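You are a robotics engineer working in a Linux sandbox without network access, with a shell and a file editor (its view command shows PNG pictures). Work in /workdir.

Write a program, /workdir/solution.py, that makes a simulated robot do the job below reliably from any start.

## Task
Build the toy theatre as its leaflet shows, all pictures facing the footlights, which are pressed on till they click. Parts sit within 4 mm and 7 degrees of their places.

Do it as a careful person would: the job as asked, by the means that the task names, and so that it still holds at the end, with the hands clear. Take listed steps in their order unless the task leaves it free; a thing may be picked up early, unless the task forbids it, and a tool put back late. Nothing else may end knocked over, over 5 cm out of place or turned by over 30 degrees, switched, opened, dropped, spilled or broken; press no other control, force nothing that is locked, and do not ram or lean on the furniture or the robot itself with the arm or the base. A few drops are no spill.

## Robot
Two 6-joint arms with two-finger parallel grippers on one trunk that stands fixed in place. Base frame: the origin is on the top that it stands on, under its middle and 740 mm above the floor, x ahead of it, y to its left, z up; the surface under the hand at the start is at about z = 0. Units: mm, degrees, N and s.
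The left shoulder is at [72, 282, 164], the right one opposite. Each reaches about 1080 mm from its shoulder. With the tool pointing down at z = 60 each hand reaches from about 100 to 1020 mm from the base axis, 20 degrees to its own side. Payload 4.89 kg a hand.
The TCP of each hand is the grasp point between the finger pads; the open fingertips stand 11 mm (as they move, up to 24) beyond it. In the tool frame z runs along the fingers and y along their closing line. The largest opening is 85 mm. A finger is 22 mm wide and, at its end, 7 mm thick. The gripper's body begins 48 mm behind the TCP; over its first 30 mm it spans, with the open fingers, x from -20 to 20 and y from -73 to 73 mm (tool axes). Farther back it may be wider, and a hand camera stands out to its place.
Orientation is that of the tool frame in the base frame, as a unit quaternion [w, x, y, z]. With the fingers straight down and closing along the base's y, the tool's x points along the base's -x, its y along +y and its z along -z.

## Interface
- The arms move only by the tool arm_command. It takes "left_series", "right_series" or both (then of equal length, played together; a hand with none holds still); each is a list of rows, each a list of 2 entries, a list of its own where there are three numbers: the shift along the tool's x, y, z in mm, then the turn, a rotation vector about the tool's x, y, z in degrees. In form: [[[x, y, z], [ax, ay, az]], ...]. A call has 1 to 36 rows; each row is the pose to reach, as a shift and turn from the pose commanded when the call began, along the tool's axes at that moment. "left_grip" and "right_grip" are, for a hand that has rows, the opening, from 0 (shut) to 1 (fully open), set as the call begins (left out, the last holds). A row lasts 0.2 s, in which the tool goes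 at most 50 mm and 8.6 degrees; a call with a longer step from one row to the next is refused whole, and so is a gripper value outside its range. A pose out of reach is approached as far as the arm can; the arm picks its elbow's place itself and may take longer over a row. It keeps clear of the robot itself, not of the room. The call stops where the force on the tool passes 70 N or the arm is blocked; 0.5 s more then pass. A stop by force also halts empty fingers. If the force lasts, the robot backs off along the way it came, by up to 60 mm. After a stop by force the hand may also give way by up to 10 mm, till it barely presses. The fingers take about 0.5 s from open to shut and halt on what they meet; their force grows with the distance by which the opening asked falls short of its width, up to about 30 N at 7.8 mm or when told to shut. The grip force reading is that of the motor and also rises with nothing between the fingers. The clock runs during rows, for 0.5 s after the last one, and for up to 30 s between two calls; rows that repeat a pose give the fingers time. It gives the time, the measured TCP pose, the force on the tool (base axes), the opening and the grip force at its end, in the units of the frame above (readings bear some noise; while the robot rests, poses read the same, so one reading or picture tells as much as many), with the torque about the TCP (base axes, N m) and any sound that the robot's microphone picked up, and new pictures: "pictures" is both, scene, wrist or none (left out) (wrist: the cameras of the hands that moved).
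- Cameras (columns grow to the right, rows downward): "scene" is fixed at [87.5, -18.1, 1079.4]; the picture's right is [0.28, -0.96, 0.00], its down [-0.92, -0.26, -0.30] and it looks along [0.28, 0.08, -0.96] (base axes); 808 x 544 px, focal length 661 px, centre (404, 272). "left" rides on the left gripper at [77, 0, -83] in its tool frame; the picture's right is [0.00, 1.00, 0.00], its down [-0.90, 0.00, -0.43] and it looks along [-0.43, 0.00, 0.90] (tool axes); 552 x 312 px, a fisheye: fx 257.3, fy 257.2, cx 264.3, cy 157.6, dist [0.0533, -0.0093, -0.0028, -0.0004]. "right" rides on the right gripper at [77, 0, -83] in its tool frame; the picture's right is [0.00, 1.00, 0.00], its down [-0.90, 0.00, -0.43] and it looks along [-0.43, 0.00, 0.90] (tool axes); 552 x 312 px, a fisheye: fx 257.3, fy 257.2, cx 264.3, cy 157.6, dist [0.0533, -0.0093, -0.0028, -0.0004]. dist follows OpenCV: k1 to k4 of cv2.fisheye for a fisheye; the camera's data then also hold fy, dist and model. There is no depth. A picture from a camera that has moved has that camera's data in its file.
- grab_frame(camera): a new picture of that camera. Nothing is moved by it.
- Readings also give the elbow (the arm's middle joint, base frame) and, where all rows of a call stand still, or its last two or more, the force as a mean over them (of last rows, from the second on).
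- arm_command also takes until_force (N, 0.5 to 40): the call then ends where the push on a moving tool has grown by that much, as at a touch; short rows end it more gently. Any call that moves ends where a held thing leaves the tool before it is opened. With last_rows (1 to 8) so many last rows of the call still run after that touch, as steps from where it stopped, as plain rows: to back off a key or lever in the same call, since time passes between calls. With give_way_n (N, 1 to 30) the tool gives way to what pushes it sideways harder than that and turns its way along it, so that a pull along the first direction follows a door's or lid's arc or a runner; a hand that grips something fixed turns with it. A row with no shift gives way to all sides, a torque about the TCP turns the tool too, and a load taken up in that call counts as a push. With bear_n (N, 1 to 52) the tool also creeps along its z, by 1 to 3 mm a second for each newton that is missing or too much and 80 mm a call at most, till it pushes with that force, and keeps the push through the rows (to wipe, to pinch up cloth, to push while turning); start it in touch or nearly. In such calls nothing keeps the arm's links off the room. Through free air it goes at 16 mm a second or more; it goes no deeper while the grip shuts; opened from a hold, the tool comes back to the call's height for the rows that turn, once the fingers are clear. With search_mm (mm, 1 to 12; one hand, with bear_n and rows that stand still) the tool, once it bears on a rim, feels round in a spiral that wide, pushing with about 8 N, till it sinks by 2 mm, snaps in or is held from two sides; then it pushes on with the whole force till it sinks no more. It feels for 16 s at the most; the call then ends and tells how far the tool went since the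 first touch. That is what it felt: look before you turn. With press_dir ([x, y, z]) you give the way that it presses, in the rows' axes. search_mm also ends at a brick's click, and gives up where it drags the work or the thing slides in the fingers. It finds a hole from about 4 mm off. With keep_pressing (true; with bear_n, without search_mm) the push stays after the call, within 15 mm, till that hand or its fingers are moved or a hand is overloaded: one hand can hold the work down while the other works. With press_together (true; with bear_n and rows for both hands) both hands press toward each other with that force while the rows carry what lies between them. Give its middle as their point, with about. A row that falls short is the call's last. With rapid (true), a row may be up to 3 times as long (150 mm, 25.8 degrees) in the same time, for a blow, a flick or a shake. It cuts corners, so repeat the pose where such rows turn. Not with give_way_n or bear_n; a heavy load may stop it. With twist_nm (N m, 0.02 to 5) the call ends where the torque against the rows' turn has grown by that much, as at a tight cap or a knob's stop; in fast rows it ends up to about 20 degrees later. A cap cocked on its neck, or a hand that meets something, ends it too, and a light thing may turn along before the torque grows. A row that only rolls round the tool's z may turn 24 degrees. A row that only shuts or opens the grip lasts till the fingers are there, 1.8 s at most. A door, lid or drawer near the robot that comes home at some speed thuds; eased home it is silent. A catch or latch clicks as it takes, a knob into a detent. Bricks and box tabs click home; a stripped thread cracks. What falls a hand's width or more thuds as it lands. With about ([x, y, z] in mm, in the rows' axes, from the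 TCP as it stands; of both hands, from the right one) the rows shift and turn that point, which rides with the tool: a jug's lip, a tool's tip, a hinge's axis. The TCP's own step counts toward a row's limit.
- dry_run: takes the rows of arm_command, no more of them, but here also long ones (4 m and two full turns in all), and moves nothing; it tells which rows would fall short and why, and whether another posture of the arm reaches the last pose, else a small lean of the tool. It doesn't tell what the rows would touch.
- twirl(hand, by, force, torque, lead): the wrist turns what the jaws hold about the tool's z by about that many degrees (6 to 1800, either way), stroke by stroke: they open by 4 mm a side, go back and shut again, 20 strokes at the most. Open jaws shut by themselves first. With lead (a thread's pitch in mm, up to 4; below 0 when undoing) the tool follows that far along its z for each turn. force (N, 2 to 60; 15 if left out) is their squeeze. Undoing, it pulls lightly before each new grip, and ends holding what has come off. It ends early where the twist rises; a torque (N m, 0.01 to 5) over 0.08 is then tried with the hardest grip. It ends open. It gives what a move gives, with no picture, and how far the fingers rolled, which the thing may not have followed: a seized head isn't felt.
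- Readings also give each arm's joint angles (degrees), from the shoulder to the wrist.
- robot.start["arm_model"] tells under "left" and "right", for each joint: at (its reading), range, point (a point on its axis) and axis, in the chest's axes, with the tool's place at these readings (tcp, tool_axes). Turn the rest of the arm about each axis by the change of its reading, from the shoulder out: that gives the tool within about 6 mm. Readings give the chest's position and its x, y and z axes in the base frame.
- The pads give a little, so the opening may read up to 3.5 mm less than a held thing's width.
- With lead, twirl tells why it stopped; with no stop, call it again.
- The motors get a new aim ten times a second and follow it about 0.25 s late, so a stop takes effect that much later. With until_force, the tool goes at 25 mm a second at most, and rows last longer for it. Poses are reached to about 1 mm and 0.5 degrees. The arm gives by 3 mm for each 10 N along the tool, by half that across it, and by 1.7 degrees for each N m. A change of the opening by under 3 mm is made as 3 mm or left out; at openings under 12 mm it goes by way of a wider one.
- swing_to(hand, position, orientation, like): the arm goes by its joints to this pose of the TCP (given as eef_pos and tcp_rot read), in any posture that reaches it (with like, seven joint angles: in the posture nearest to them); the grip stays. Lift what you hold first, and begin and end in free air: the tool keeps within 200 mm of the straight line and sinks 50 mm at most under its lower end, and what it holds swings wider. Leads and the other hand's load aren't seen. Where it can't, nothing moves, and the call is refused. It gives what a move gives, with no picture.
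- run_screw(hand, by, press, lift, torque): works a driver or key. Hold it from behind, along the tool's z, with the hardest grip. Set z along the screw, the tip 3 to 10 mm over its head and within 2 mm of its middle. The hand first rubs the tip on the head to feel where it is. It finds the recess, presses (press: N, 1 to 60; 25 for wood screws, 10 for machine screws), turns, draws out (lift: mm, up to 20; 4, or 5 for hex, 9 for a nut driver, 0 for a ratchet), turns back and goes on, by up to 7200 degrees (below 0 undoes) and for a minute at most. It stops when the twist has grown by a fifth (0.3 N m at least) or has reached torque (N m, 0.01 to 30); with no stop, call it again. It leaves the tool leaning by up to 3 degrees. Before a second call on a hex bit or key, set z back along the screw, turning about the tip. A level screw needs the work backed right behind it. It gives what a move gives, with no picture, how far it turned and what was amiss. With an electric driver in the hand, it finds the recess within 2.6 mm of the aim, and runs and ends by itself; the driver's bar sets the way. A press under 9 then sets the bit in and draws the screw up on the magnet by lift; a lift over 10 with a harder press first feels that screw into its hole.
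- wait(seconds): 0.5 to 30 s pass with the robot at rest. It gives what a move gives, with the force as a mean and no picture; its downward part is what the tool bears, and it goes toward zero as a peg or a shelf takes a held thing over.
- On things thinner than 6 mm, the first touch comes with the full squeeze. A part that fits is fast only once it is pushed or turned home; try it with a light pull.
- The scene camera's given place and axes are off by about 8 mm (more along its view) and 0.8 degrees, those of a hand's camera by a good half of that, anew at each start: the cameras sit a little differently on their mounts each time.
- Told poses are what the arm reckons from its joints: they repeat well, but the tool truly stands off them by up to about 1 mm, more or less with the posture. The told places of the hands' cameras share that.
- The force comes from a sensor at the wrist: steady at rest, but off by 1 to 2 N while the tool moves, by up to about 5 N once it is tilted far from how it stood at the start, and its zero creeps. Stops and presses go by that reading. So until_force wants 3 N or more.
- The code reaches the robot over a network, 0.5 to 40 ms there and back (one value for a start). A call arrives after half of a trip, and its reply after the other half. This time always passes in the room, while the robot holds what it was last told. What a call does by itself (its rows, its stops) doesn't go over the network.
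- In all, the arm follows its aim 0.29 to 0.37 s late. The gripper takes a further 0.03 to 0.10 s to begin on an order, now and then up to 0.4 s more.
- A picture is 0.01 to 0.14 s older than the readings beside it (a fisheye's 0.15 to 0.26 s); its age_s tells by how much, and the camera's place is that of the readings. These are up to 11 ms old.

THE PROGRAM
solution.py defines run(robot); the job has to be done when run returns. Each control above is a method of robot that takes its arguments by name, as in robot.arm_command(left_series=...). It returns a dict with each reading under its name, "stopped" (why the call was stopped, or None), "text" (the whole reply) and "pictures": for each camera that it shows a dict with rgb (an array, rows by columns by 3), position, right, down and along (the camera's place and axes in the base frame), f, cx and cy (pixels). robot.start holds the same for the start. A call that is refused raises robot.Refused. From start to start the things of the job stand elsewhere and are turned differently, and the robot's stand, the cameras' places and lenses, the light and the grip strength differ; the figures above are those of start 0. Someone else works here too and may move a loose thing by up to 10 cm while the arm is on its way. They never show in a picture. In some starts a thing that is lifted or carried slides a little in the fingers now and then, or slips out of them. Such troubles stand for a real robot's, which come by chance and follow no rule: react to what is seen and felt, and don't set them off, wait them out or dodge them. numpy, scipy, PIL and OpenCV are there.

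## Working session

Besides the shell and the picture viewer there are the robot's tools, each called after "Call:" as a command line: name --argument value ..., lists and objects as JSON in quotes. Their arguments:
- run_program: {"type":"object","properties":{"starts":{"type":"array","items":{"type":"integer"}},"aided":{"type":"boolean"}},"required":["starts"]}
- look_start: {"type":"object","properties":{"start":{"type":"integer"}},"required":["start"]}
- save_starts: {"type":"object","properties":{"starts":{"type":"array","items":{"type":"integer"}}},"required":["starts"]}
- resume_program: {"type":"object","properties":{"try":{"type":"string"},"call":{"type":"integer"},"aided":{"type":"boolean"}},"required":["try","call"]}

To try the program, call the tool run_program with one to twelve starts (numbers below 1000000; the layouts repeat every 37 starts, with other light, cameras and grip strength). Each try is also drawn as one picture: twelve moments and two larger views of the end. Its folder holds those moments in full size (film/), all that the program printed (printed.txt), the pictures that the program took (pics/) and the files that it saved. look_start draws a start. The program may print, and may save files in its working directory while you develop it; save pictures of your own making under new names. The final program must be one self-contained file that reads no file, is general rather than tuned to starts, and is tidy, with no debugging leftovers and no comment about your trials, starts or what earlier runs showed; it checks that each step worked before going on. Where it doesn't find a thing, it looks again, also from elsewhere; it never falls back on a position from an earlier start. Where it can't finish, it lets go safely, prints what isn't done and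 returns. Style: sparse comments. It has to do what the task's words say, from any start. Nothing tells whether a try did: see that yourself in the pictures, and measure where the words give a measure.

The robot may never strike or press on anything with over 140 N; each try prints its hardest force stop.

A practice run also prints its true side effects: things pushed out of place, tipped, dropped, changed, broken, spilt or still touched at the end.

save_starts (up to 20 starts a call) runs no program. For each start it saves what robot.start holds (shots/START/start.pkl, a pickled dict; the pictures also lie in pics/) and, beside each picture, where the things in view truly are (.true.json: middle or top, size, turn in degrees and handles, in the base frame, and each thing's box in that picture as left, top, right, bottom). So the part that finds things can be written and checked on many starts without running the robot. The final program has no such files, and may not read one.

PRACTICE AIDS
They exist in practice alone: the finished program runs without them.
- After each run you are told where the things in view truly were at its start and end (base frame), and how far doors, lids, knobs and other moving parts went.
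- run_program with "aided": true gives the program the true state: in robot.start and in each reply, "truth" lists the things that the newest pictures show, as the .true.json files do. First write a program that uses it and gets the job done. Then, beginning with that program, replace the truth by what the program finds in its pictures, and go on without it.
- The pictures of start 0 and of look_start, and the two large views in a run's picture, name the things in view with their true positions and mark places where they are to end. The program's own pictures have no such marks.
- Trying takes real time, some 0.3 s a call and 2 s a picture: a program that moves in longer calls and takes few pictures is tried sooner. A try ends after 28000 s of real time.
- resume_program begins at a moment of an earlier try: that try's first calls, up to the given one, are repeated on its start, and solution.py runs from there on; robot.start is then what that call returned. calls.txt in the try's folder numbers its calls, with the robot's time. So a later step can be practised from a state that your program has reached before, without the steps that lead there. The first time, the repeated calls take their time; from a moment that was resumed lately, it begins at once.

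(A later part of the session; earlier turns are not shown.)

```bash
cd /workdir; ls; wc -l src/*; cat src/k_job.py
```

```text
__pycache__
dev
mont.py
pics
runs
shots
solution.py
src
start0
tmp
  145 src/a_geom.py
  201 src/b_arm.py
  136 src/c_fit.py
  105 src/d_kit.py
  187 src/e_room.py
   48 src/f_see.py
  259 src/g_find.py
  441 src/h_desk.py
   89 src/i_grasp.py
  349 src/k_job.py
 1960 total


# ---------------------------------------------------------------- the job

SPOTS = [("stage", (-8, 15, DECK)), ("panels", (0, -60, BLOCK)), ("panels", (70, -60, BLOCK)), ("panels", (60, 100, BOARD)),
         ("panels", (-20, 100, BOARD)), ("figures", (-65, 70, BOARD)), ("figures", (-65, -40, BOARD)), ("figures", (60, 0, BLOCK))]
PROBES = [(0, 0), (0, 0), (0, 2.5), (0, -2.5), (1.8, 0), (-1.8, 0), (0, 5), (0, -5)]
WIGGLE = [r * turn(Z, 60 * k)[:3, 0] for k, r in enumerate(np.r_[np.linspace(0.8, 2, 12), np.linspace(2, 0, 6)])]


class Step:
    """One part of the leaflet: its seat on the stage, how deep it goes in, and where beside that its rim can be felt."""

    def __init__(self, name, part, seat, depth, beside, opening):
        self.name, self.part, self.seat, self.depth, self.beside, self.opening = name, part, shift(seat), depth, beside, opening
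        self.slide = 10 if part in KNOBS else 30
        self.lift = self.slide + 23
        self.widths = {PILLAR: (15, 21), HEADER: (2.5, 6.5)}.get(part, (1.5, 5))

    def load(self, held):
        """The part's boxes in the tool's axes, with room for it to slide down in the fingers."""
        return [b for z in (0, -self.slide) for b in moved(held @ shift(0, 0, z), self.part.boxes)]


def leaflet_steps():
    flats = ["waves", "whale", "boat", "houses", "lighthouse", "hills", "clock tower", "fir tree", "sky"]
    top = SEAT + PILLAR_TOP
    return ([Step(f"footlight {i + 1}", FOOTLIGHT, (*p, DECK), STUD, (0, 5.5), 26) for i, p in enumerate(STUDS)]
            + [Step(name, FLATS[name], (*FLATS[name].slot, SEAT), DECK - SEAT, (3.5, 0), 14) for name in flats]
            + [Step(f"pillar {i + 1}", PILLAR, (*p, SEAT), DECK - SEAT, (5, 0), 32) for i, p in enumerate(SOCKETS)]
            + [Step("header", HEADER, (SOCKETS[0][0], 0, top), PEG_TOP - PILLAR_TOP, (0, 8), 16)]
            + [Step(f"finial {i + 1}", FINIAL, (*p, top + BEAM), PEG_TOP - PILLAR_TOP - BEAM, (0, 6), 26) for i, p in enumerate(SOCKETS)])


class Job:
    def __init__(self, robot):
        self.rig = Rig(robot)
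        self.desk = Desk(self.rig)
        self.hands = (self.rig.left, self.rig.right)
        self.todo = leaflet_steps()
        self.troubles = (Blocked, robot.Refused)
        self.near, self.lean, self.litter, self.missed = None, None, [], []

    def build(self):
        self.desk.survey()
        while self.todo:
            step = self.todo[0]
            if step.name == "pillar 1":
                self.hand_over(step, self.todo[1].seat)
            self.do(step)
            print(f"{self.todo.pop(0).name}: in place")
            self.put_cloths_back()

    def hand_over(self, step, socket):
        """If the right arm has no room at the left socket, it stands the pillar in the right one for the left hand."""
        desk, hand = self.desk, self.rig.right
        desk.park(self.rig.left)
        if not desk.fits(hand, desk.poses["stage"] @ step.seat @ down((0, 0, 104), 90), desk.gauge(hand, step.opening), 0, 12):
            relay = copy.copy(step)
            relay.seat = socket
            self.do(relay)

    def do(self, step):
        self.near = apply(self.desk.poses["figures" if step.part is HEADER else "panels"], (-100, 0, 0))
        cloths, failures = filter(Cloth.look, sorted(self.desk.cloths, key=lambda cloth: norm(cloth.p - self.near))), 0
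        for _ in range(30):
            hand = next((hand for hand in self.hands if hand.load), None)
            try:
                if hand is None:
                    self.fetch(step)
                elif self.lean is not None:
                    self.set_aside(hand, step.part, self.lean)
                else:
                    return self.insert(hand, step)
            except self.troubles as trouble:
                print(f"{step.name}: {trouble}")
                failures += 1
                if failures > 5:
                    raise
                if isinstance(trouble, Lost):
                    self.left_at(step.part, trouble.where)
                self.back_off()
                if isinstance(trouble, Missing) and step.part in KNOBS:
                    self.look_under(next(cloths, None))
        raise Blocked("it will not stand upright")

    def look_under(self, cloth):
        if cloth:
            self.put_cloths_back()
            self.near = cloth.p
            cloth.lay_aside([apply(self.desk.poses[base], spot) for base, spot in SPOTS if spot[2] == BOARD])

    def put_cloths_back(self):
        for cloth in self.desk.cloths:
            cloth.put_back()

    def left_at(self, part, p):
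        """Note that a part has been set down or has fallen there."""
        self.near = p
        self.litter.append(p)
        if part in (*KNOBS, PILLAR):
            self.desk.lead(part, 1.1, shift(*p[:2], floor_at(p, self.desk.supports())))

    def back_off(self):
        for hand in self.hands:
            if hand.T[2, 3] < 220:
                hand.aim = hand.T
                hand.line(shift(0, 0, 45) @ hand.aim, step=15, until_force=12)

    def fetch(self, step):
        self.lean = None
        if step.part in KNOBS:
            self.fetch_knob(step)
        elif step.name in self.desk.poses:
            self.fetch_standing(step)
        elif step.name in FLATS:
            self.desk.find_flat(step.part)
        else:
            self.fetch_loose(step)

    def take(self, hand, step, name, G, held, widths):
        """Go down to the grasp G, shut the fingers and lift the part, which then has the pose `held` in the tool's axes."""
        opening = hand.width
        self.missed.append(G)
        hand.reach(shift(0, 0, hand.aim[2, 3] - G[2, 3]) @ G)
        if hand.line(G, step=5, until_force=8):
            raise Blocked("the fingers meet something on the way down")
        hand.reach(G)
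        hand.grip(0)
        if not widths[0] < hand.width < widths[1]:
            hand.grip(opening)
            if name in STORED:
                self.desk.remove(name)
            raise Blocked("the fingers do not close on it")
        off = untwist(inv(G) @ hand.T) * (1, 0, 1, 0, 1, 0)
        hand.held, hand.load = inv(twist(off)) @ held, step.load(held)
        self.missed = []
        self.desk.remove(name)
        hand.line(shift(0, 0, step.lift) @ hand.aim, step=9)

    def with_room(self, hand, step, name, grasps, aside=False):
        """Those of the grasps that have room where the part is and at its seat, or else at some spot aside."""
        desk = self.desk
        gaps = desk.gauge(hand, step.opening + 2, [name])
        for before, after in grasps:
            ends = [desk.poses[name] @ before] + [desk.poses["stage"] @ step.seat @ after] * (not aside)
            if all(desk.fits(hand, G, gaps, 0, 3) for G in ends):
                loaded = desk.gauge(hand, step.opening, [name], load=step.load(inv(after)))
                if all(desk.way_out(hand, G, step.lift, loaded) for G in ends) and (not aside or self.can_release(hand, step, name, inv(after), 0)):
                    yield before, after

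    def fetch_standing(self, step):
        """Take a panel, figure or pillar from its rack, or from the stage."""
        desk, part = self.desk, step.part
        base = desk.under[step.name]
        z = 80 if part is PILLAR else part.grasp
        along = (0, 22, -22, 40, -40) if base == "panels" else (0,)
        for hand in self.hands[::-1 if base == "figures" else 1]:
            desk.park(self.rig.other(hand))
            for G, _ in self.with_room(hand, step, step.name, blade_grasps(hand, [(y, z, 0) for y in along])):
                target = inv(desk.poses[base]) @ desk.poses[step.name] @ G
                if desk.approach(hand, base, shift(0, 0, part.height - z + 20) @ target, target, grip=step.opening + 2):
                    return self.take(hand, step, step.name, desk.poses[step.name] @ G, inv(G), step.widths)
        raise Blocked("no hand can take it from its rack")

    def fetch_loose(self, step):
        """Take the header, or a pillar that has fallen."""
        desk, part = self.desk, step.part
        T, name = desk.find(part, self.near)
        self.near, first = T[:3, 3], desk.hand_for(T[:3, 3])
        for aside, hand in itertools.product((False,) if part is HEADER else (False, True), (first, self.rig.other(first))):
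            desk.park(self.rig.other(hand))
            grasps = blade_grasps(hand, CREST_SPOTS) if part is HEADER else pillar_grasps(aside)
            for G, after in self.with_room(hand, step, name, grasps, aside):
                view = desk.look(hand, shift(0, 0, max(55, part.height * T[2, 2] - 60)) @ T @ G, then=[T @ G], grip=step.opening + 2)
                if view:
                    level = pose(T[:3, :3])
                    T, share = refine([view], T, part.rows, desk.solids(), (2, 2, 1), (4, 2.5, 2), lambda *x: inv(level) @ flat(*x) @ level)
                    if share < 0.45:
                        raise Blocked("it is not where it was")
                    self.lean = 0 if aside else None
                    return self.take(hand, step, name, T @ G, inv(after), step.widths)
        raise Blocked("no hand can take it where it lies")

    def knob_plans(self, step, T, name):
        """The grasps that have room: hand, place for the other hand, tool pose, opening and lean for setting the part down."""
        desk, solid = self.desk, step.part
        first = desk.hand_for(T[:3, 3])
        for grasps in (knob_grasps, rough_grasps):
            options = [option for option in grasps(solid, T) if all(norm(untwist(inv(G) @ option[1])) > 35 for G in self.missed)]
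            for hand in (first, self.rig.other(first)):
                other = self.rig.other(hand)
                for park in PARKS[other.name]:
                    gauge = functools.cache(lambda opening: desk.gauge(hand, opening + 2, [name], other=other.ik(park)))
                    plans = ((hand, park, G, opening, lean) for _, G, opening, lean in options
                             if desk.fits(hand, G, gauge(opening), 0.5, 6) and desk.way_out(hand, G, step.lift, gauge(opening))
                             and (lean is None or self.can_release(hand, step, name, inv(G) @ T, lean)))
                    yield from itertools.islice(plans, 30)

    def can_release(self, hand, step, name, held, lean):
        return next(self.release_poses(hand, step.part, held, lean, [name]), None) is not None

    def release_poses(self, hand, part, held, lean, without=()):
        """Where the hand can set the part down with this lean, at open spots; a pillar with its peg toward the robot."""
        desk = self.desk
        gaps = desk.gauge(hand, OPEN + 6, without, load=[])
        for base, spot in SPOTS:
            p, others = apply(desk.poses[base], spot), desk.boxes([base, *without])
            if (distance(p + 12 * Z[None], others)[0] < 35 or not desk.fits(hand, down(p + 26 * Z), gaps, 1, 20)
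                    or any(norm((p - other)[:2]) < 60 for other in self.litter)):
                continue
            goals = []
            for yaw in range(0, 360, 30):
                R = down((0, 0, 0), yaw, lean)
                P = skin(moved(R @ held, part.boxes), 500) if isinstance(part, Flat) else apply(R @ held, part.points)
                G = shift(p - np.r_[P.mean(0)[:2], P[:, 2].min()]) @ R
                if desk.fits(hand, G, gaps, 0.2, 10) and distance(apply(G @ held, skin(part.boxes, 12)), others).min() > 8:
                    q, facing = hand.ik(G), -100 * (G @ held)[0, 2] * (part is PILLAR)
                    goals.append((min(gaps(q)[1], 40) + 30 * math.sin(math.radians(q[4])) - abs(q[5]) / 20 + facing, G))
            yield from (G for _, G in sorted(goals, key=lambda goal: -goal[0])[:3])

    def fetch_knob(self, step):
        """Take a footlight or finial; if it cannot be fitted with that grasp, `lean` tells how to set it down better."""
        desk, solid = self.desk, step.part
        T, name = desk.find(solid, self.near)
        self.near, self.litter = T[:3, 3], [p for p in self.litter if norm((p - T[:3, 3])[:2]) > 60]
        for hand, park, G, opening, self.lean in self.knob_plans(step, T, name):
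            desk.park(self.rig.other(hand), park)
            view = desk.look(hand, shift(0, 0, 30) @ G, then=[G], grip=opening)
            if view:
                break
        else:
            self.missed = []
            raise Blocked("no hand can take it where it lies")
        seen_at = T
        if seen(view, apply(T, solid.points), desk.solids()).mean() > 0.5:
            seen_at, _ = refine([view], T, solid.rows, desk.solids(), (1, 1), (3, 2), lambda x, y: inv(T) @ shift(x, y, 0) @ T)
            if agreement([view], solid, seen_at, desk.solids()) < 0.3:
                self.missed.append(G)
                raise Blocked("it is not where it was")
        self.take(hand, step, name, seen_at @ inv(T) @ G, inv(G) @ T, (12, opening - 3))
        if self.lean is None:
            hand.held[:3, :3] = (DOWN @ turn(Z, 90 if hand is self.rig.left else -90))[:3, :3]

    def set_aside(self, hand, part, lean):
        """Take the held part to an open spot, lower it till it touches, and let go."""
        for G in self.release_poses(hand, part, hand.held, lean):
            if self.desk.go(hand, shift(0, 0, 16) @ G, then=[G]):
                break
        hand.line(shift(0, 0, -hand.aim[2, 3]) @ hand.aim, step=2, until_force=3)
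        T, hand.load = hand.T @ hand.held, []
        hand.grip(hand.width + 16)
        hand.line(shift(0, 0, 45) @ hand.aim, step=15)
        self.left_at(part, apply(T, (0, 0, part.height / 2)))

    def insert(self, hand, step):
        """Bring the held part home, feeling for its hole, and let go once it is seated."""
        desk, snaps, knob = self.desk, self.rig.snaps, step.part in KNOBS
        depth, hover = step.depth, step.depth + step.slide + 5

        def at(z, x=0.0, y=0.0):
            return step.seat @ shift(x, y, z) @ inv(hand.held)

        def height():
            return (inv(desk.poses["stage"] @ step.seat) @ hand.T @ hand.held)[2, 3]

        def push(force):
            hand.line(shift(0, 0, -height() - 2 - force / 2) @ hand.aim, step=2, until_force=force)

        def bear(offsets, **options):
            hand.play([shift(p) @ hand.aim for p in offsets], press_dir=(-hand.aim[2, :3]).round(3).tolist(), **options)

        def seated(within=1.3):
            return self.rig.snaps > snaps if step.part is FOOTLIGHT else -4 < height() < within

        for attempt, offset in enumerate([(0, 0)] * 3 if knob else PROBES):
            if attempt == 2 and not knob:
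                desk.relocate(hand, "stage")
            if not desk.approach(hand, "stage", at(hover), at(0)):
                raise Blocked(f"the {hand.name} hand finds no clear way")
            start = hover - 2
            if attempt or not knob:
                # A touch on the rim tells how far the part has slid; a firm one also sets it straight in the fingers.
                beside = np.multiply(step.beside, (-1) ** attempt)
                hand.reach(desk.poses["stage"] @ at(start, *beside))
                touched = hand.line(desk.poses["stage"] @ at(depth - 5, *beside), step=2, until_force=3 if knob else 16)
                if touched or hand.force[2] > hand.unloaded[2] + 4:
                    hand.held = hand.held @ shift(0, 0, depth - height())
                start = depth + (20 if step.part is HEADER else 4)
                hand.line(desk.poses["stage"] @ at(start, *beside))
            hand.reach(desk.poses["stage"] @ at(start, *offset))
            push(4)
            before = hover
            while depth - 4 < height() < before - 0.7 and not seated():
                before = height()
                bear(WIGGLE, bear_n=4)
                push(5)
            if height() > depth - 2 and not isinstance(step.part, Flat):
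                bear(np.zeros((2, 3)), bear_n=8, search_mm=min(3 + attempt, 6))
            for force in (10, 28, 12) if step.part is FOOTLIGHT else (10,):
                if height() < depth - 1.5 and (force == 12 or not seated()):
                    push(force)
            if seated(2.6) or not self.withdraw(hand, step):
                break
            hand.line(shift(0, 0, hover - height()) @ hand.aim, step=6)
        else:
            self.lean = 0 if knob else None
            raise Blocked("it does not go home")
        hand.load = []
        hand.grip(step.opening)
        T = desk.poses["stage"] @ step.seat
        hand.line(shift(0, 0, T[2, 3] + step.part.height + 45 - hand.aim[2, 3]) @ hand.aim, step=15, look=True)
        desk.put(step.name, T, step.part.boxes, "stage")
        if not desk.confirm(hand, step.name, step.part):
            desk.remove(step.name)
            if step.part in desk.leads:
                desk.lead(step.part, 1.1, T)
            raise Blocked("it does not show in its place")

    def withdraw(self, hand, step):
        """Draw the part out again. If the stage comes along, set it down and take a new hold; False if the part stays fast."""
        low = hand.aim
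        for _ in range(2):
            hand.line(shift(0, 0, step.depth + 2) @ low, step=4)
            if hand.force[2] > hand.unloaded[2] - 2:
                return True
            hand.line(low, step=4)
            hand.grip(hand.width + 8)
            hand.grip(0)
        return False

    def finish(self):
        """Let go of what is still held, put back what was moved and take both hands away."""
        chores = [functools.partial(self.set_aside, hand, self.todo[0].part, 0) for hand in self.hands if hand.load]
        for chore in chores + [self.put_cloths_back] + [functools.partial(self.desk.park, hand) for hand in self.hands]:
            try:
                chore()
            except self.troubles as trouble:
                print(f"Not done at the end: {trouble}.")


def run(robot):
    job = Job(robot)
    try:
        job.build()
        print("The theatre is built.")
    except job.troubles as trouble:
        print(f"Stopped: {trouble}. Not done: {', '.join(step.name for step in job.todo)}.")
    job.finish()
```

```bash
cd /workdir; cat src/h_desk.py
```

```text
# ---------------------------------------------------------------- the desk

LEAFLET = [box((0, -220, -3), (297, 220, 0), turn(Y, -55)), box((15, -215, 0), (180, 215, 20)), box((60, -215, 0), (180, 215, 80))]
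LEAFLET_ROWS = edges(apply(turn(Y, -55), rectangle(148.5, 0, 148.5, 212, 0)), 5.0, sign=1)
BASES = {"stage": ("stage", DECK, (98, 112), STAGE_ROWS, STAGE_BOXES),
         **{name: ("board", BOARD, (140, 160), BOARD_ROWS, boxes) for name, boxes in RACK_BOXES.items()}}
OVERVIEWS = {"right": [((330, -170, 300), 25), ((470, -270, 330), 12)],
             "left": [((470, 430, 330), 15), ((360, 520, 300), 32), ((370, 330, 290), 40), ((330, 130, 300), 32), ((470, 130, 330), 20)]}
AROUND, FACING = (0, -90, 90, 180, -45, 45, -135, 135), (0, 45, -45, 180, 135, -135)
PARKS = {"left": [down((420, 380, 300)), down((380, 560, 330)), down((250, 740, 330), 60), down((-20, 800, 330), 90)],
         "right": [down((400, -280, 300))]}


class Desk(Room):
    """The room as the hand cameras find it."""

    def __init__(self, rig):
        super().__init__(rig)
        self.poses, self.shapes, self.under = {}, {}, {}
        self.leads = {FOOTLIGHT: [], FINIAL: [], HEADER: [], PILLAR: []}
        self.cloths, self.count = [], itertools.count()

    def put(self, name, T, boxes=None, on=None):
        """Note where a thing is; what stands on it goes along."""
        for rider in [other for other, base in self.under.items() if base == name]:
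            self.put(rider, T @ inv(self.poses[name]) @ self.poses[rider], on=name)
        self.shapes[name] = boxes or self.shapes[name]
        self.poses[name], self.things[name], self.under[name] = T, moved(T, self.shapes[name]), on

    def remove(self, name):
        for table in (self.things, self.poses, self.under):
            table.pop(name, None)
        for leads in self.leads.values():
            leads[:] = [lead for lead in leads if lead[2] != name]

    def supports(self):
        return self.things["stage"][:1] + self.things["panels"] + self.things["figures"]

    def solids(self, without=()):
        """The boxes that block a view, sunk a little so that they leave what lies on them in sight."""
        return moved(shift(0, 0, -2.5), self.boxes([*without, "walls", *(name for name in self.things if name.startswith("loose"))]))

    def park(self, hand, goal=None):
        goal = PARKS[hand.name][0] if goal is None else goal
        if norm(hand.T[:3, 3] - goal[:3, 3]) > 10 and not self.go(hand, goal):
            raise Blocked(f"the {hand.name} hand finds no way aside")

    def look(self, hand, goal, **options):
        """The hand's view from there, or None if it has no way there."""
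        return hand.view() if self.go(hand, goal, look=True, **options) else None

    def survey(self):
        """Find the stage, the racks and the leaflet, calibrate both cameras on the stage and note the loose parts."""
        hands = (self.rig.right, self.rig.left)
        for hand in hands:
            p = hand.T[:3, 3]
            hand.line(down((min(p[0], 480), p[1], 330)))
        views = []
        for yaw in (0, 20):
            for hand in hands:
                own = [self.look(hand, down(p, yaw, lean)) for p, lean in OVERVIEWS[hand.name]]
                own = [view for view in own if view]
                balance(own)
                views += own
                self.park(hand)
            if self.lay_out(views):
                break
        else:
            raise Blocked("the stage and the racks are not found")
        self.travel = 150.0
        for hand in hands:
            self.calibrate(hand, [view for view in views if view.mount is hand.mount])
        for name in RACK_BOXES:
            self.put(name, settle(views, self.poses[name], BOARD_ROWS, self.solids([name]))[0])
        fits = [refine(views, self.poses["leaflet"] @ shift(0, y, 0), LEAFLET_ROWS, self.solids(["leaflet"]), (10, 10, 3), (10, 7, 4, 2.5))
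                for y in range(-60, 61, 12)]
        self.put("leaflet", max(fits, key=lambda fit: fit[1])[0])
        self.notice(views)
        self.cloths = [Cloth(self, p) for p in self.heaps(views, 47)]

    def lay_out(self, views):
        yaws = range(-30, 31, 3)
        stage, score = match(shade_plan(views, "stage", DECK), (98, 112), (112, 126), yaws)
        boards = shade_plan(views, "board", BOARD)
        first, _ = match(boards, (140, 160), (156, 176), yaws)
        second, other = match(blank(boards, first, (140, 160)), (140, 160), (156, 176), yaws)
        paper = cv2.morphologyEx(shade_plan(views, "paper", 0), cv2.MORPH_CLOSE, np.ones((51, 51), np.uint8))
        leaflet, third = match(paper, (30, 214), (44, 240), range(-12, 13, 2), ahead=14)
        if min(score, other, third) < 0.4:
            return False
        for name, T in zip(BASES, [stage] + sorted((first, second), key=lambda T: -T[1, 3])):
            self.put(name, settle(views, T, BASES[name][3])[0], BASES[name][4])
        for name, (part, rack, place) in STORED.items():
            self.put(name, self.poses[rack] @ shift(*place, BOARD), part.boxes, rack)
        self.put("leaflet", leaflet @ shift(-30, 0, 0), LEAFLET)
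        back, right = self.poses["leaflet"][0, 3] + 172, self.poses["figures"][1, 3] - 325
        self.things["walls"] = [box((back, -1200, 0), (back + 300, 1200, 1200)), box((-900, right - 300, 0), (back, right, 1200))]
        return True

    def calibrate(self, hand, views):
        side = math.copysign(1, hand.base[1])
        for _ in range(3):
            middle, close = apply(self.poses["stage"], (0, 0, DECK)), []
            for azimuth, elevation, reach in ((90, 64, 180), (0, 70, 220), (-90, 64, 170), (-170, 70, 190)):
                goals = [looking_at(middle, side * azimuth * k, elevation + up, reach + 4 * up) for k in (1, 0.7) for up in (0, 10)]
                close += itertools.islice(filter(None, (self.look(hand, goal) for goal in goals)), 1)
            for x, y in itertools.product((0, 8, -8), repeat=2):
                mount, stage, share = calibrate(views + close, shift(x, y, 0) @ self.poses["stage"], self.solids(["stage"]))
                if share > 0.8:
                    hand.mount[:] = mount
                    self.put("stage", stage)
                    return self.park(hand)
            self.relocate(hand, "stage")
            views = []
        raise Blocked(f"the {hand.name} camera does not make out the stage")

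    def marks(self, view, base):
        """The edges that the view shows of the stage or a rack and of the parts on it, in its axes."""
        T, groups = self.poses[base], [(base, BASES[base][3])]
        groups += [(base, rows) for name, rows in RACK_HOLES.items() if STORED[name][1] == base != self.under.get(name)]
        groups += [(name, carried(inv(T) @ self.poses[name], part.rows(view, self.poses[name])))
                   for name, part in PARTS.items() if self.under.get(name) == base and not (base == "stage" and name in FLATS)]
        return np.vstack([rows[seen(view, apply(T, rows[:, :3]), self.solids([name]))] for name, rows in groups])

    def refit(self, view, name):
        """Fit the stage or a rack to the view; returns how well that bears out."""
        rows = self.marks(view, name)
        T, _ = refine([view], self.poses[name], rows, reaches=(5, 3, 2, 2))
        self.put(name, T)
        return bears_out(view, T, rows)

    def approach(self, hand, name, hover, target, **options):
        """Come down to `hover` over the stage or a rack, checking its place from above first. Poses are in its axes."""
        top = max(skin(self.things[thing], 500)[:, 2].max() for thing in self.under if name in (thing, self.under[thing]))
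        rise = max(0, top + 8 - apply(hover, skin(hand.load + gripper_boxes(hand.width), 500))[:, 2].min())
        for least in (0.5, 0.25, 0.25, 0.25):
            T, placed = self.poses[name], True
            if norm(untwist(inv(T @ hover) @ hand.T)) > 12:
                goals = [shift(x, 0, k * rise) @ T @ hover for x, k in ((40, 1), (0, 1), (0, 0.6), (0, 0))[name != "stage":]]
                if not any(self.go(hand, goal, then=[T @ target], floor=goal[2, 3], look=True, **options) for goal in goals):
                    return False
                placed = self.refit(hand.view(), name) > least
                if placed:
                    hand.line(shift(0, 0, hand.aim[2, 3] - hover[2, 3]) @ self.poses[name] @ hover, step=20)
            if placed:
                if hand.line(self.poses[name] @ hover, step=5, until_force=10, look=True):
                    raise Blocked("the hand meets something on its way")
                if self.refit(hand.view(), name) > least:
                    return True
            self.relocate(hand, name)
        raise Blocked(f"the place of the {name} stays unclear")

    def confirm(self, hand, name, part):
        """Whether the part just fitted shows in its place, in the hand's view or from another side; a flat must show its face."""
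        self.refit(hand.view(), "stage")
        T, solids = self.poses[name], self.solids([name])
        azimuths = FACING if name in FLATS else AROUND
        others = self.close_views(apply(T, (0, 0, 0.8 * part.height)), azimuths, ((55, 200), (70, 260)), [name], hand)
        return any(refine([view], T, part.rows, solids, (1, 1, 0.5, 1, 1, 0.5), (4, 2.5, 2), any_way)[1] > 0.6
                   for view in itertools.chain([hand.view()] * (name not in FLATS), itertools.islice(others, 3)))

    def relocate(self, hand, name):
        """Find the stage or a rack anew near its last place."""
        shade, z, half, _, _ = BASES[name]
        old, views = self.poses[name], []
        hand.line(shift(0, 0, max(0, 270 - hand.aim[2, 3])) @ hand.aim)
        for azimuth in (0, 40, -40, 90, -90):
            view = self.look(hand, looking_at(old[:3, 3], azimuth, 78, 400))
            if view:
                views.append(view)
                plan = shade_plan(views, shade, z)
                for other in set(RACK_BOXES) - {name}:
                    plan = blank(plan, self.poses[other], (140, 160))
                for guess in (match(plan, half, np.add(half, 15), yaw_of(old) + np.arange(-45, 46, 3))[0], old):
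                    self.put(name, guess)
                    self.put(name, settle([view], guess, self.marks(view, name))[0])
                    if self.refit(view, name) > 0.5:
                        return
                self.put(name, old)
        raise Blocked(f"the {name} cannot be found again")

    def notice(self, views, solids=(FOOTLIGHT, FINIAL, HEADER)):
        """Note where these views suggest loose parts."""
        floor = floor_at(PLAN, self.supports())
        known = self.solids(BASES) + self.things["walls"] + self.things["stage"][1:]
        P = np.dstack([PLAN, floor + 6]).reshape(-1, 3)
        free = np.minimum(distance(P, known), distance(P, self.things["leaflet"]) - 6).reshape(floor.shape)
        for solid in solids:
            if solid is HEADER:
                if "header" in self.things:
                    continue
                plan = blank(shade_plan(views, "red", 15, self.solids(BASES)), self.poses["stage"], (106, 120))
                T, score = match(np.where(free > 6, plan, np.float32(-1)), (12, 110), (28, 126), range(0, 180, 4))
                found = [(score + 0.1, T)] if score > 0.1 else []
            elif solid is PILLAR:
                red = shade_plan(views, "red", floor + 9, self.boxes(["walls", *BASES])) > 0
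                plan = ndimage.gaussian_filter(1.0 * red * (free > 6), 4)
                found = [(plan[k], shift(*PLAN[k], floor[k])) for k in peaks(plan, 0.33, 3)]
            else:
                plan = knob_plan(views, solid, floor + solid.height / 2 + 1, self.solids()) * (free > 8)
                found = [(plan[k], shift(*PLAN[k], floor[k])) for k in peaks(plan, 0.12)]
            for score, T in found:
                self.lead(solid, score, T)

    def heaps(self, views, radius):
        """Middles of the creased patches that are at least this broad."""
        P = np.dstack([PLAN, 30 + 0 * PLAN[..., 0]])
        free = distance(P.reshape(-1, 3), self.solids() + self.things["walls"] + self.things["stage"]).reshape(P.shape[:2]) > 12
        depth = CELL * ndimage.distance_transform_edt(ndimage.gaussian_filter(free * crease_plan(views, self.solids()), 8) > 0.5)
        labels, count = ndimage.label(depth > 30)
        return [P[labels == k].mean(0) for k in range(1, count + 1) if depth[labels == k].max() > radius]

    def lead(self, solid, score, T):
        """Keep a place where a part may be, unless a close look there has shown none. Returns its name."""
        same = [lead for lead in self.leads[solid] if norm((lead[1] - T)[:2, 3]) < 14]
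        if same and (same[0][0] < 0 or same[0][0] > score) and score < 1:
            return same[0][2]
        for lead in same:
            self.remove(lead[2])
        name = f"loose {solid.name} {next(self.count)}"
        self.leads[solid].append((score, T, name))
        if score > 0.33:
            self.put(name, T, solid.boxes)
        return name

    def find(self, solid, near):
        """Pose and name of a loose part; the desk is searched outward from `near` if need be."""
        sweep, doubtful = self.sweep(near), 6
        while True:
            score, T, name = max(self.leads[solid], key=lambda lead: lead[0], default=(0, None, None))
            if score < 0.33:
                view = next(sweep, None)
                if view:
                    self.notice([view], [solid])
                    continue
                if score <= 0 or not doubtful:
                    self.leads[solid].clear()
                    raise Missing(f"no loose {solid.name} is in sight")
                doubtful -= 1
            found, views = (self.inspect_header(T) if solid is HEADER else self.inspect_pillar(T, name) if solid is PILLAR
                            else self.inspect_knob(solid, T))
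            self.remove(name)
            if found is not None:
                for _, _, other in [] if solid in KNOBS else list(self.leads[solid]):
                    self.remove(other)
                return found, self.lead(solid, 1.0, found)
            self.leads[solid].append((-1.0, T, name))
            if views and score > 0.5:
                self.notice(views, [solid])

    def find_flat(self, part):
        """Look for a panel or figure that is not accounted for, in or on its slots in the rack and the stage."""
        for base, place in ((part.rack, (*part.stored, BOARD)), ("stage", (*part.slot, SEAT))):
            self.put(part.name, self.poses[base] @ shift(place), part.boxes, base)
            p = apply(self.poses[part.name], (0, 0, 0.7 * part.height))
            views = list(itertools.islice(self.close_views(p, FACING, ((55, 200), (70, 260)), [part.name]), 2))
            for view in views:
                self.refit(view, base)
            slot, solids = self.poses[part.name], self.solids([part.name])
            T, share = max((refine(views, slot @ shift(x, 0, z), part.rows, solids, (2, 3, 2, 2, 2, 1), move=any_way)
                            for x, z in ((0, 0), (0, TAB), (5, TAB), (-5, TAB))), key=lambda fit: fit[1])
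            if share > 0.6:
                return self.put(part.name, T if norm((T - slot)[:3, 3]) > 6 else slot, on=base)
            self.remove(part.name)
        raise Missing("it stands neither in its rack nor on the stage")

    def hand_for(self, p):
        """The hand on that side, with the other one parked."""
        hand = self.rig.left if p[1] > self.poses["stage"][1, 3] - 110 else self.rig.right
        self.park(self.rig.other(hand))
        return hand

    def sweep(self, near):
        """Views of the whole desk, first from above and then aslant, the nearest to a point first."""
        back, middle = self.poses["leaflet"][0, 3], self.poses["stage"][1, 3]
        spots = [np.array([x, middle + y, 0]) for x in np.linspace(150, back + 70, 3) for y in range(-450, 451, 225)]
        spots = [np.r_[near[:2], 0]] + sorted(spots, key=lambda p: norm(p[:2] - near[:2]) + 300 * (abs(p[1] - near[1]) > 340))
        for elevations, azimuths in (((75, 60), (0, -45, 45, -90, 90, 180)), ((45, 58), (-90, 90, 180, -135, 135, 45, -45))):
            for p in spots:
                hand = self.hand_for(p)
                gaps = self.gauge(hand)
                goals = [looking_at(p, azimuth, elevation, 310) for elevation in elevations for azimuth in azimuths]
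                views = (self.look(hand, goal) for goal in goals if self.fits(hand, goal, gaps))
                yield from itertools.islice(filter(None, views), 1)

    def close_views(self, p, azimuths, ranges, without=(), hand=None):
        """Views of a point, each from a new side."""
        hand, taken = hand or self.hand_for(p), []
        gaps, solids = self.gauge(hand), self.solids(without)
        for elevation, reach in ranges:
            for azimuth in azimuths:
                goal = looking_at(p, azimuth, elevation, reach)
                if (all(abs(wrap(azimuth - other)) > 44 for other in taken) and self.fits(hand, goal, gaps)
                        and not hidden((goal @ CAMERA)[:3, 3], p + 3 * Z[None], solids)[0]):
                    view = self.look(hand, goal)
                    if view:
                        taken.append(azimuth)
                        yield view

    def inspect_knob(self, solid, guess):
        """The pose of a footlight or finial that lies there in plain sight, or None, and the views taken."""
        p, half = guess[:3, 3].copy(), shift(0, 0, solid.height / 2)
        p[2] = floor_at(p, self.supports()) + solid.height / 2
        views = []
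        for view in self.close_views(p, AROUND, ((55, 160), (65, 190), (42, 190), (45, 240), (70, 260))):
            views.append(view)
            if len(views) > 1:
                T, fit, lead = fit_knob(views, solid, p, self.supports(), self.solids())
                cover, spill = coverage(views, solid, T, self.solids())
                if cover.max() < 0.2 or spill.mean() > 0.32:
                    return None, views
                if (fit > 0.7 and lead > 0.2) or len(views) == 4:
                    break
                p[:2] = (T @ half)[:2, 3]
        if len(views) > 1 and fit > 0.42 and cover.mean() > 0.6:
            tilt = angle(T[:3, 2], Z)
            rest = min((0, 88 if solid is FINIAL else 90, 180), key=lambda a: abs(a - tilt))
            if abs(rest - tilt) < 12:
                T = shift((T @ half)[:3, 3]) @ turn(Z, math.degrees(math.atan2(T[1, 2], T[0, 2]))) @ turn(Y, rest) @ inv(half)
            return T, views
        return None, views

    def inspect_pillar(self, guess, name):
        """The pose of a pillar that stands or lies near there, or None, and the views taken."""
        p, known = guess[:3, 3] + 25 * Z, self.boxes([other for other in self.things if other.startswith("loose pillar")])
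        views = list(itertools.islice(self.close_views(p, AROUND, ((65, 300), (75, 300), (52, 350))), 3))
        T = red_bar(views, p, self.solids(), known) if views else None
        if T is not None:
            self.put(name, T, PILLAR.boxes)
            for view in itertools.islice(self.close_views((T @ PILLAR_MIDDLE)[:3, 3], AROUND, ((58, 220), (70, 240), (45, 260))), 4):
                views.append(view)
                T, fit, lead = fit_pillar(views, T, self.solids())
                body, ends = (red_share(views, apply(T, np.outer(z, Z)), self.solids()) for z in (range(30, 104, 6), (1, 132)))
                if len(views) > 4 and fit > 0.55 and lead > 0.03 and body > 0.55 and ends < 0.4:
                    return T, views
        return None, views

    def inspect_header(self, guess):
        """The header's pose with its painted side at -x, or None, and the views taken."""
        azimuths = yaw_of(guess) + np.array([0, 180, 45, -135, -45, 135, 90, -90])
        views = []
        for view in self.close_views(guess[:3, 3] + 20 * Z, azimuths, ((58, 200), (70, 240), (45, 260))):
            views.append(view)
            if len(views) > 1:
                T, share = self.fit_header(views, guess)
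                side = painted_side(views, T, self.solids())
                ends = apply(T, [(x, y, BEAM) for x in (-7, 7) for y in (-106, -88, 88, 106)])
                if share > 0.6 and abs(side) > 0.3 and red_share(views, ends, self.solids()) > 0.6:
                    return T @ turn(Z, 0 if side > 0 else 180), views
                if len(views) == 4 or share < 0.3:
                    break
        return None, views

    def fit_header(self, views, guess):
        best, solids = (guess, 0.0), self.solids()
        rest = (lambda T: T) if guess[2, 3] > 100 else (lambda T: laid(T, self.supports()))
        for offset in ((0, 0, 0), (0, 10, 0), (0, -10, 0), (0, 0, 5), (0, 0, -5), (7, 0, 0), (-7, 0, 0), (0, 20, 0), (0, -20, 0),
                       *itertools.product((-7, 7), (0,), (-4, 4))):
            T = guess @ flat(*offset)
            for reaches in ((10, 7, 4), (4, 2.5)):
                T, _ = refine(views, rest(T), HEADER.rows, solids, (6, 6, 3), reaches)
            best = max(best, refine(views, rest(T), HEADER.rows, solids, (2, 2, 1, 1, 1, 1), (3, 2, 2), any_way), key=lambda fit: fit[1])
            if best[1] > 0.8:
                break
        return best


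class Cloth:
    """A crumpled cloth on the desk, which may hide a part."""

    def __init__(self, desk, p):
        self.desk, self.p, self.home = desk, p, None

    def look(self):
        """Note where it lies now; False if it does not show."""
        views = []
        for view in itertools.islice(self.desk.close_views(self.p, (0, -45, 45, -90, 90), ((76, 300), (66, 280))), 3):
            views.append(view)
            for p in sorted(self.desk.heaps(views, 40), key=lambda p: norm(p - self.p)):
                if norm(p - self.p) < 130:
                    self.p = p
                    return True
        return False

    def move(self, goal, within):
        """Pinch it up and let it down at the goal, till it is seen to lie there."""
        desk = self.desk
        desk.remove("cloth")
        for aside in (0, 0, 20, -20, 0, 30):
            if not self.look():
                raise Blocked("the cloth is not where it was")
            if self.home is None:
                self.home = self.p
            if norm((goal - self.p)[:2]) < within:
                return
            hand = desk.hand_for(self.p)
            G, H = (down((p[0], p[1] + aside, floor_at(p, desk.supports()) + up)) for p, up in ((self.p, 36), (goal, 45)))
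            way = [shift(0, 0, 380) @ G, shift(0, 0, 380) @ H, H]
            if desk.go(hand, shift(0, 0, 90) @ G, then=[G] + way, grip=50):
                hand.line(G, step=8, until_force=6)
                hand.grip(0)
                if 0.8 < hand.width < 12:
                    any(hand.line(T, step=15) for T in way)
                    self.p = np.r_[hand.T[:2, 3], self.p[2]]
                hand.grip(60)
                hand.line(shift(0, 0, 90) @ hand.aim, step=15)
        raise Blocked("the cloth does not come to lie in its place")

    def lay_aside(self, spots):
        """Move it to the most open of these spots on its side of the desk."""
        things = self.desk.boxes(RACK_BOXES)
        self.move(max(spots, key=lambda p: min(distance(p[None], things)[0], 90) - abs(norm(p - self.p) - 280) / 5), 70)
        self.desk.put("cloth", shift(self.p), [box((-80, -80, -30), (80, 80, 40))])

    def put_back(self):
        if self.home is not None:
            self.move(self.home, 25)
            self.home = None


def laid(T, supports):
    """The header's pose when it rests there on what lies under it."""
    T = flat(*T[:2, 3], yaw_of(T))
    s = np.linspace(-110, 110, 111)
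    floor = np.max([floor_at(apply(T, np.column_stack([x + 0 * s, s, 0 * s])), supports) for x in (-3, 3)], 0)
    z, slope = min(((floor - k * s).max() + abs(k), k) for k in np.linspace(-0.25, 0.25, 251))
    return T @ shift(0, 0, z) @ turn(X, math.degrees(math.atan(slope)))


def painted_side(views, T, blockers):
    """Toward 1 if the crest's painted face is at -x of this pose, toward -1 if it is at +x."""
    votes = []
    for view in views:
        eye = unit(apply(inv(T), view.T[:3, 3]))
        P = apply(T, [(math.copysign(2, eye[0]), y, z) for y in range(-42, 43, 4) for z in (23, 26, 29)])
        P = P[seen(view, P, blockers)]
        if abs(eye[0]) > 0.25 and len(P) > 20:
            votes.append(-math.copysign(1, eye[0]) * np.clip((np.median(view.colours(P)[0]) - 0.55) / 0.2, -1, 1))
    return float(np.mean(votes)) if votes else 0.0
```

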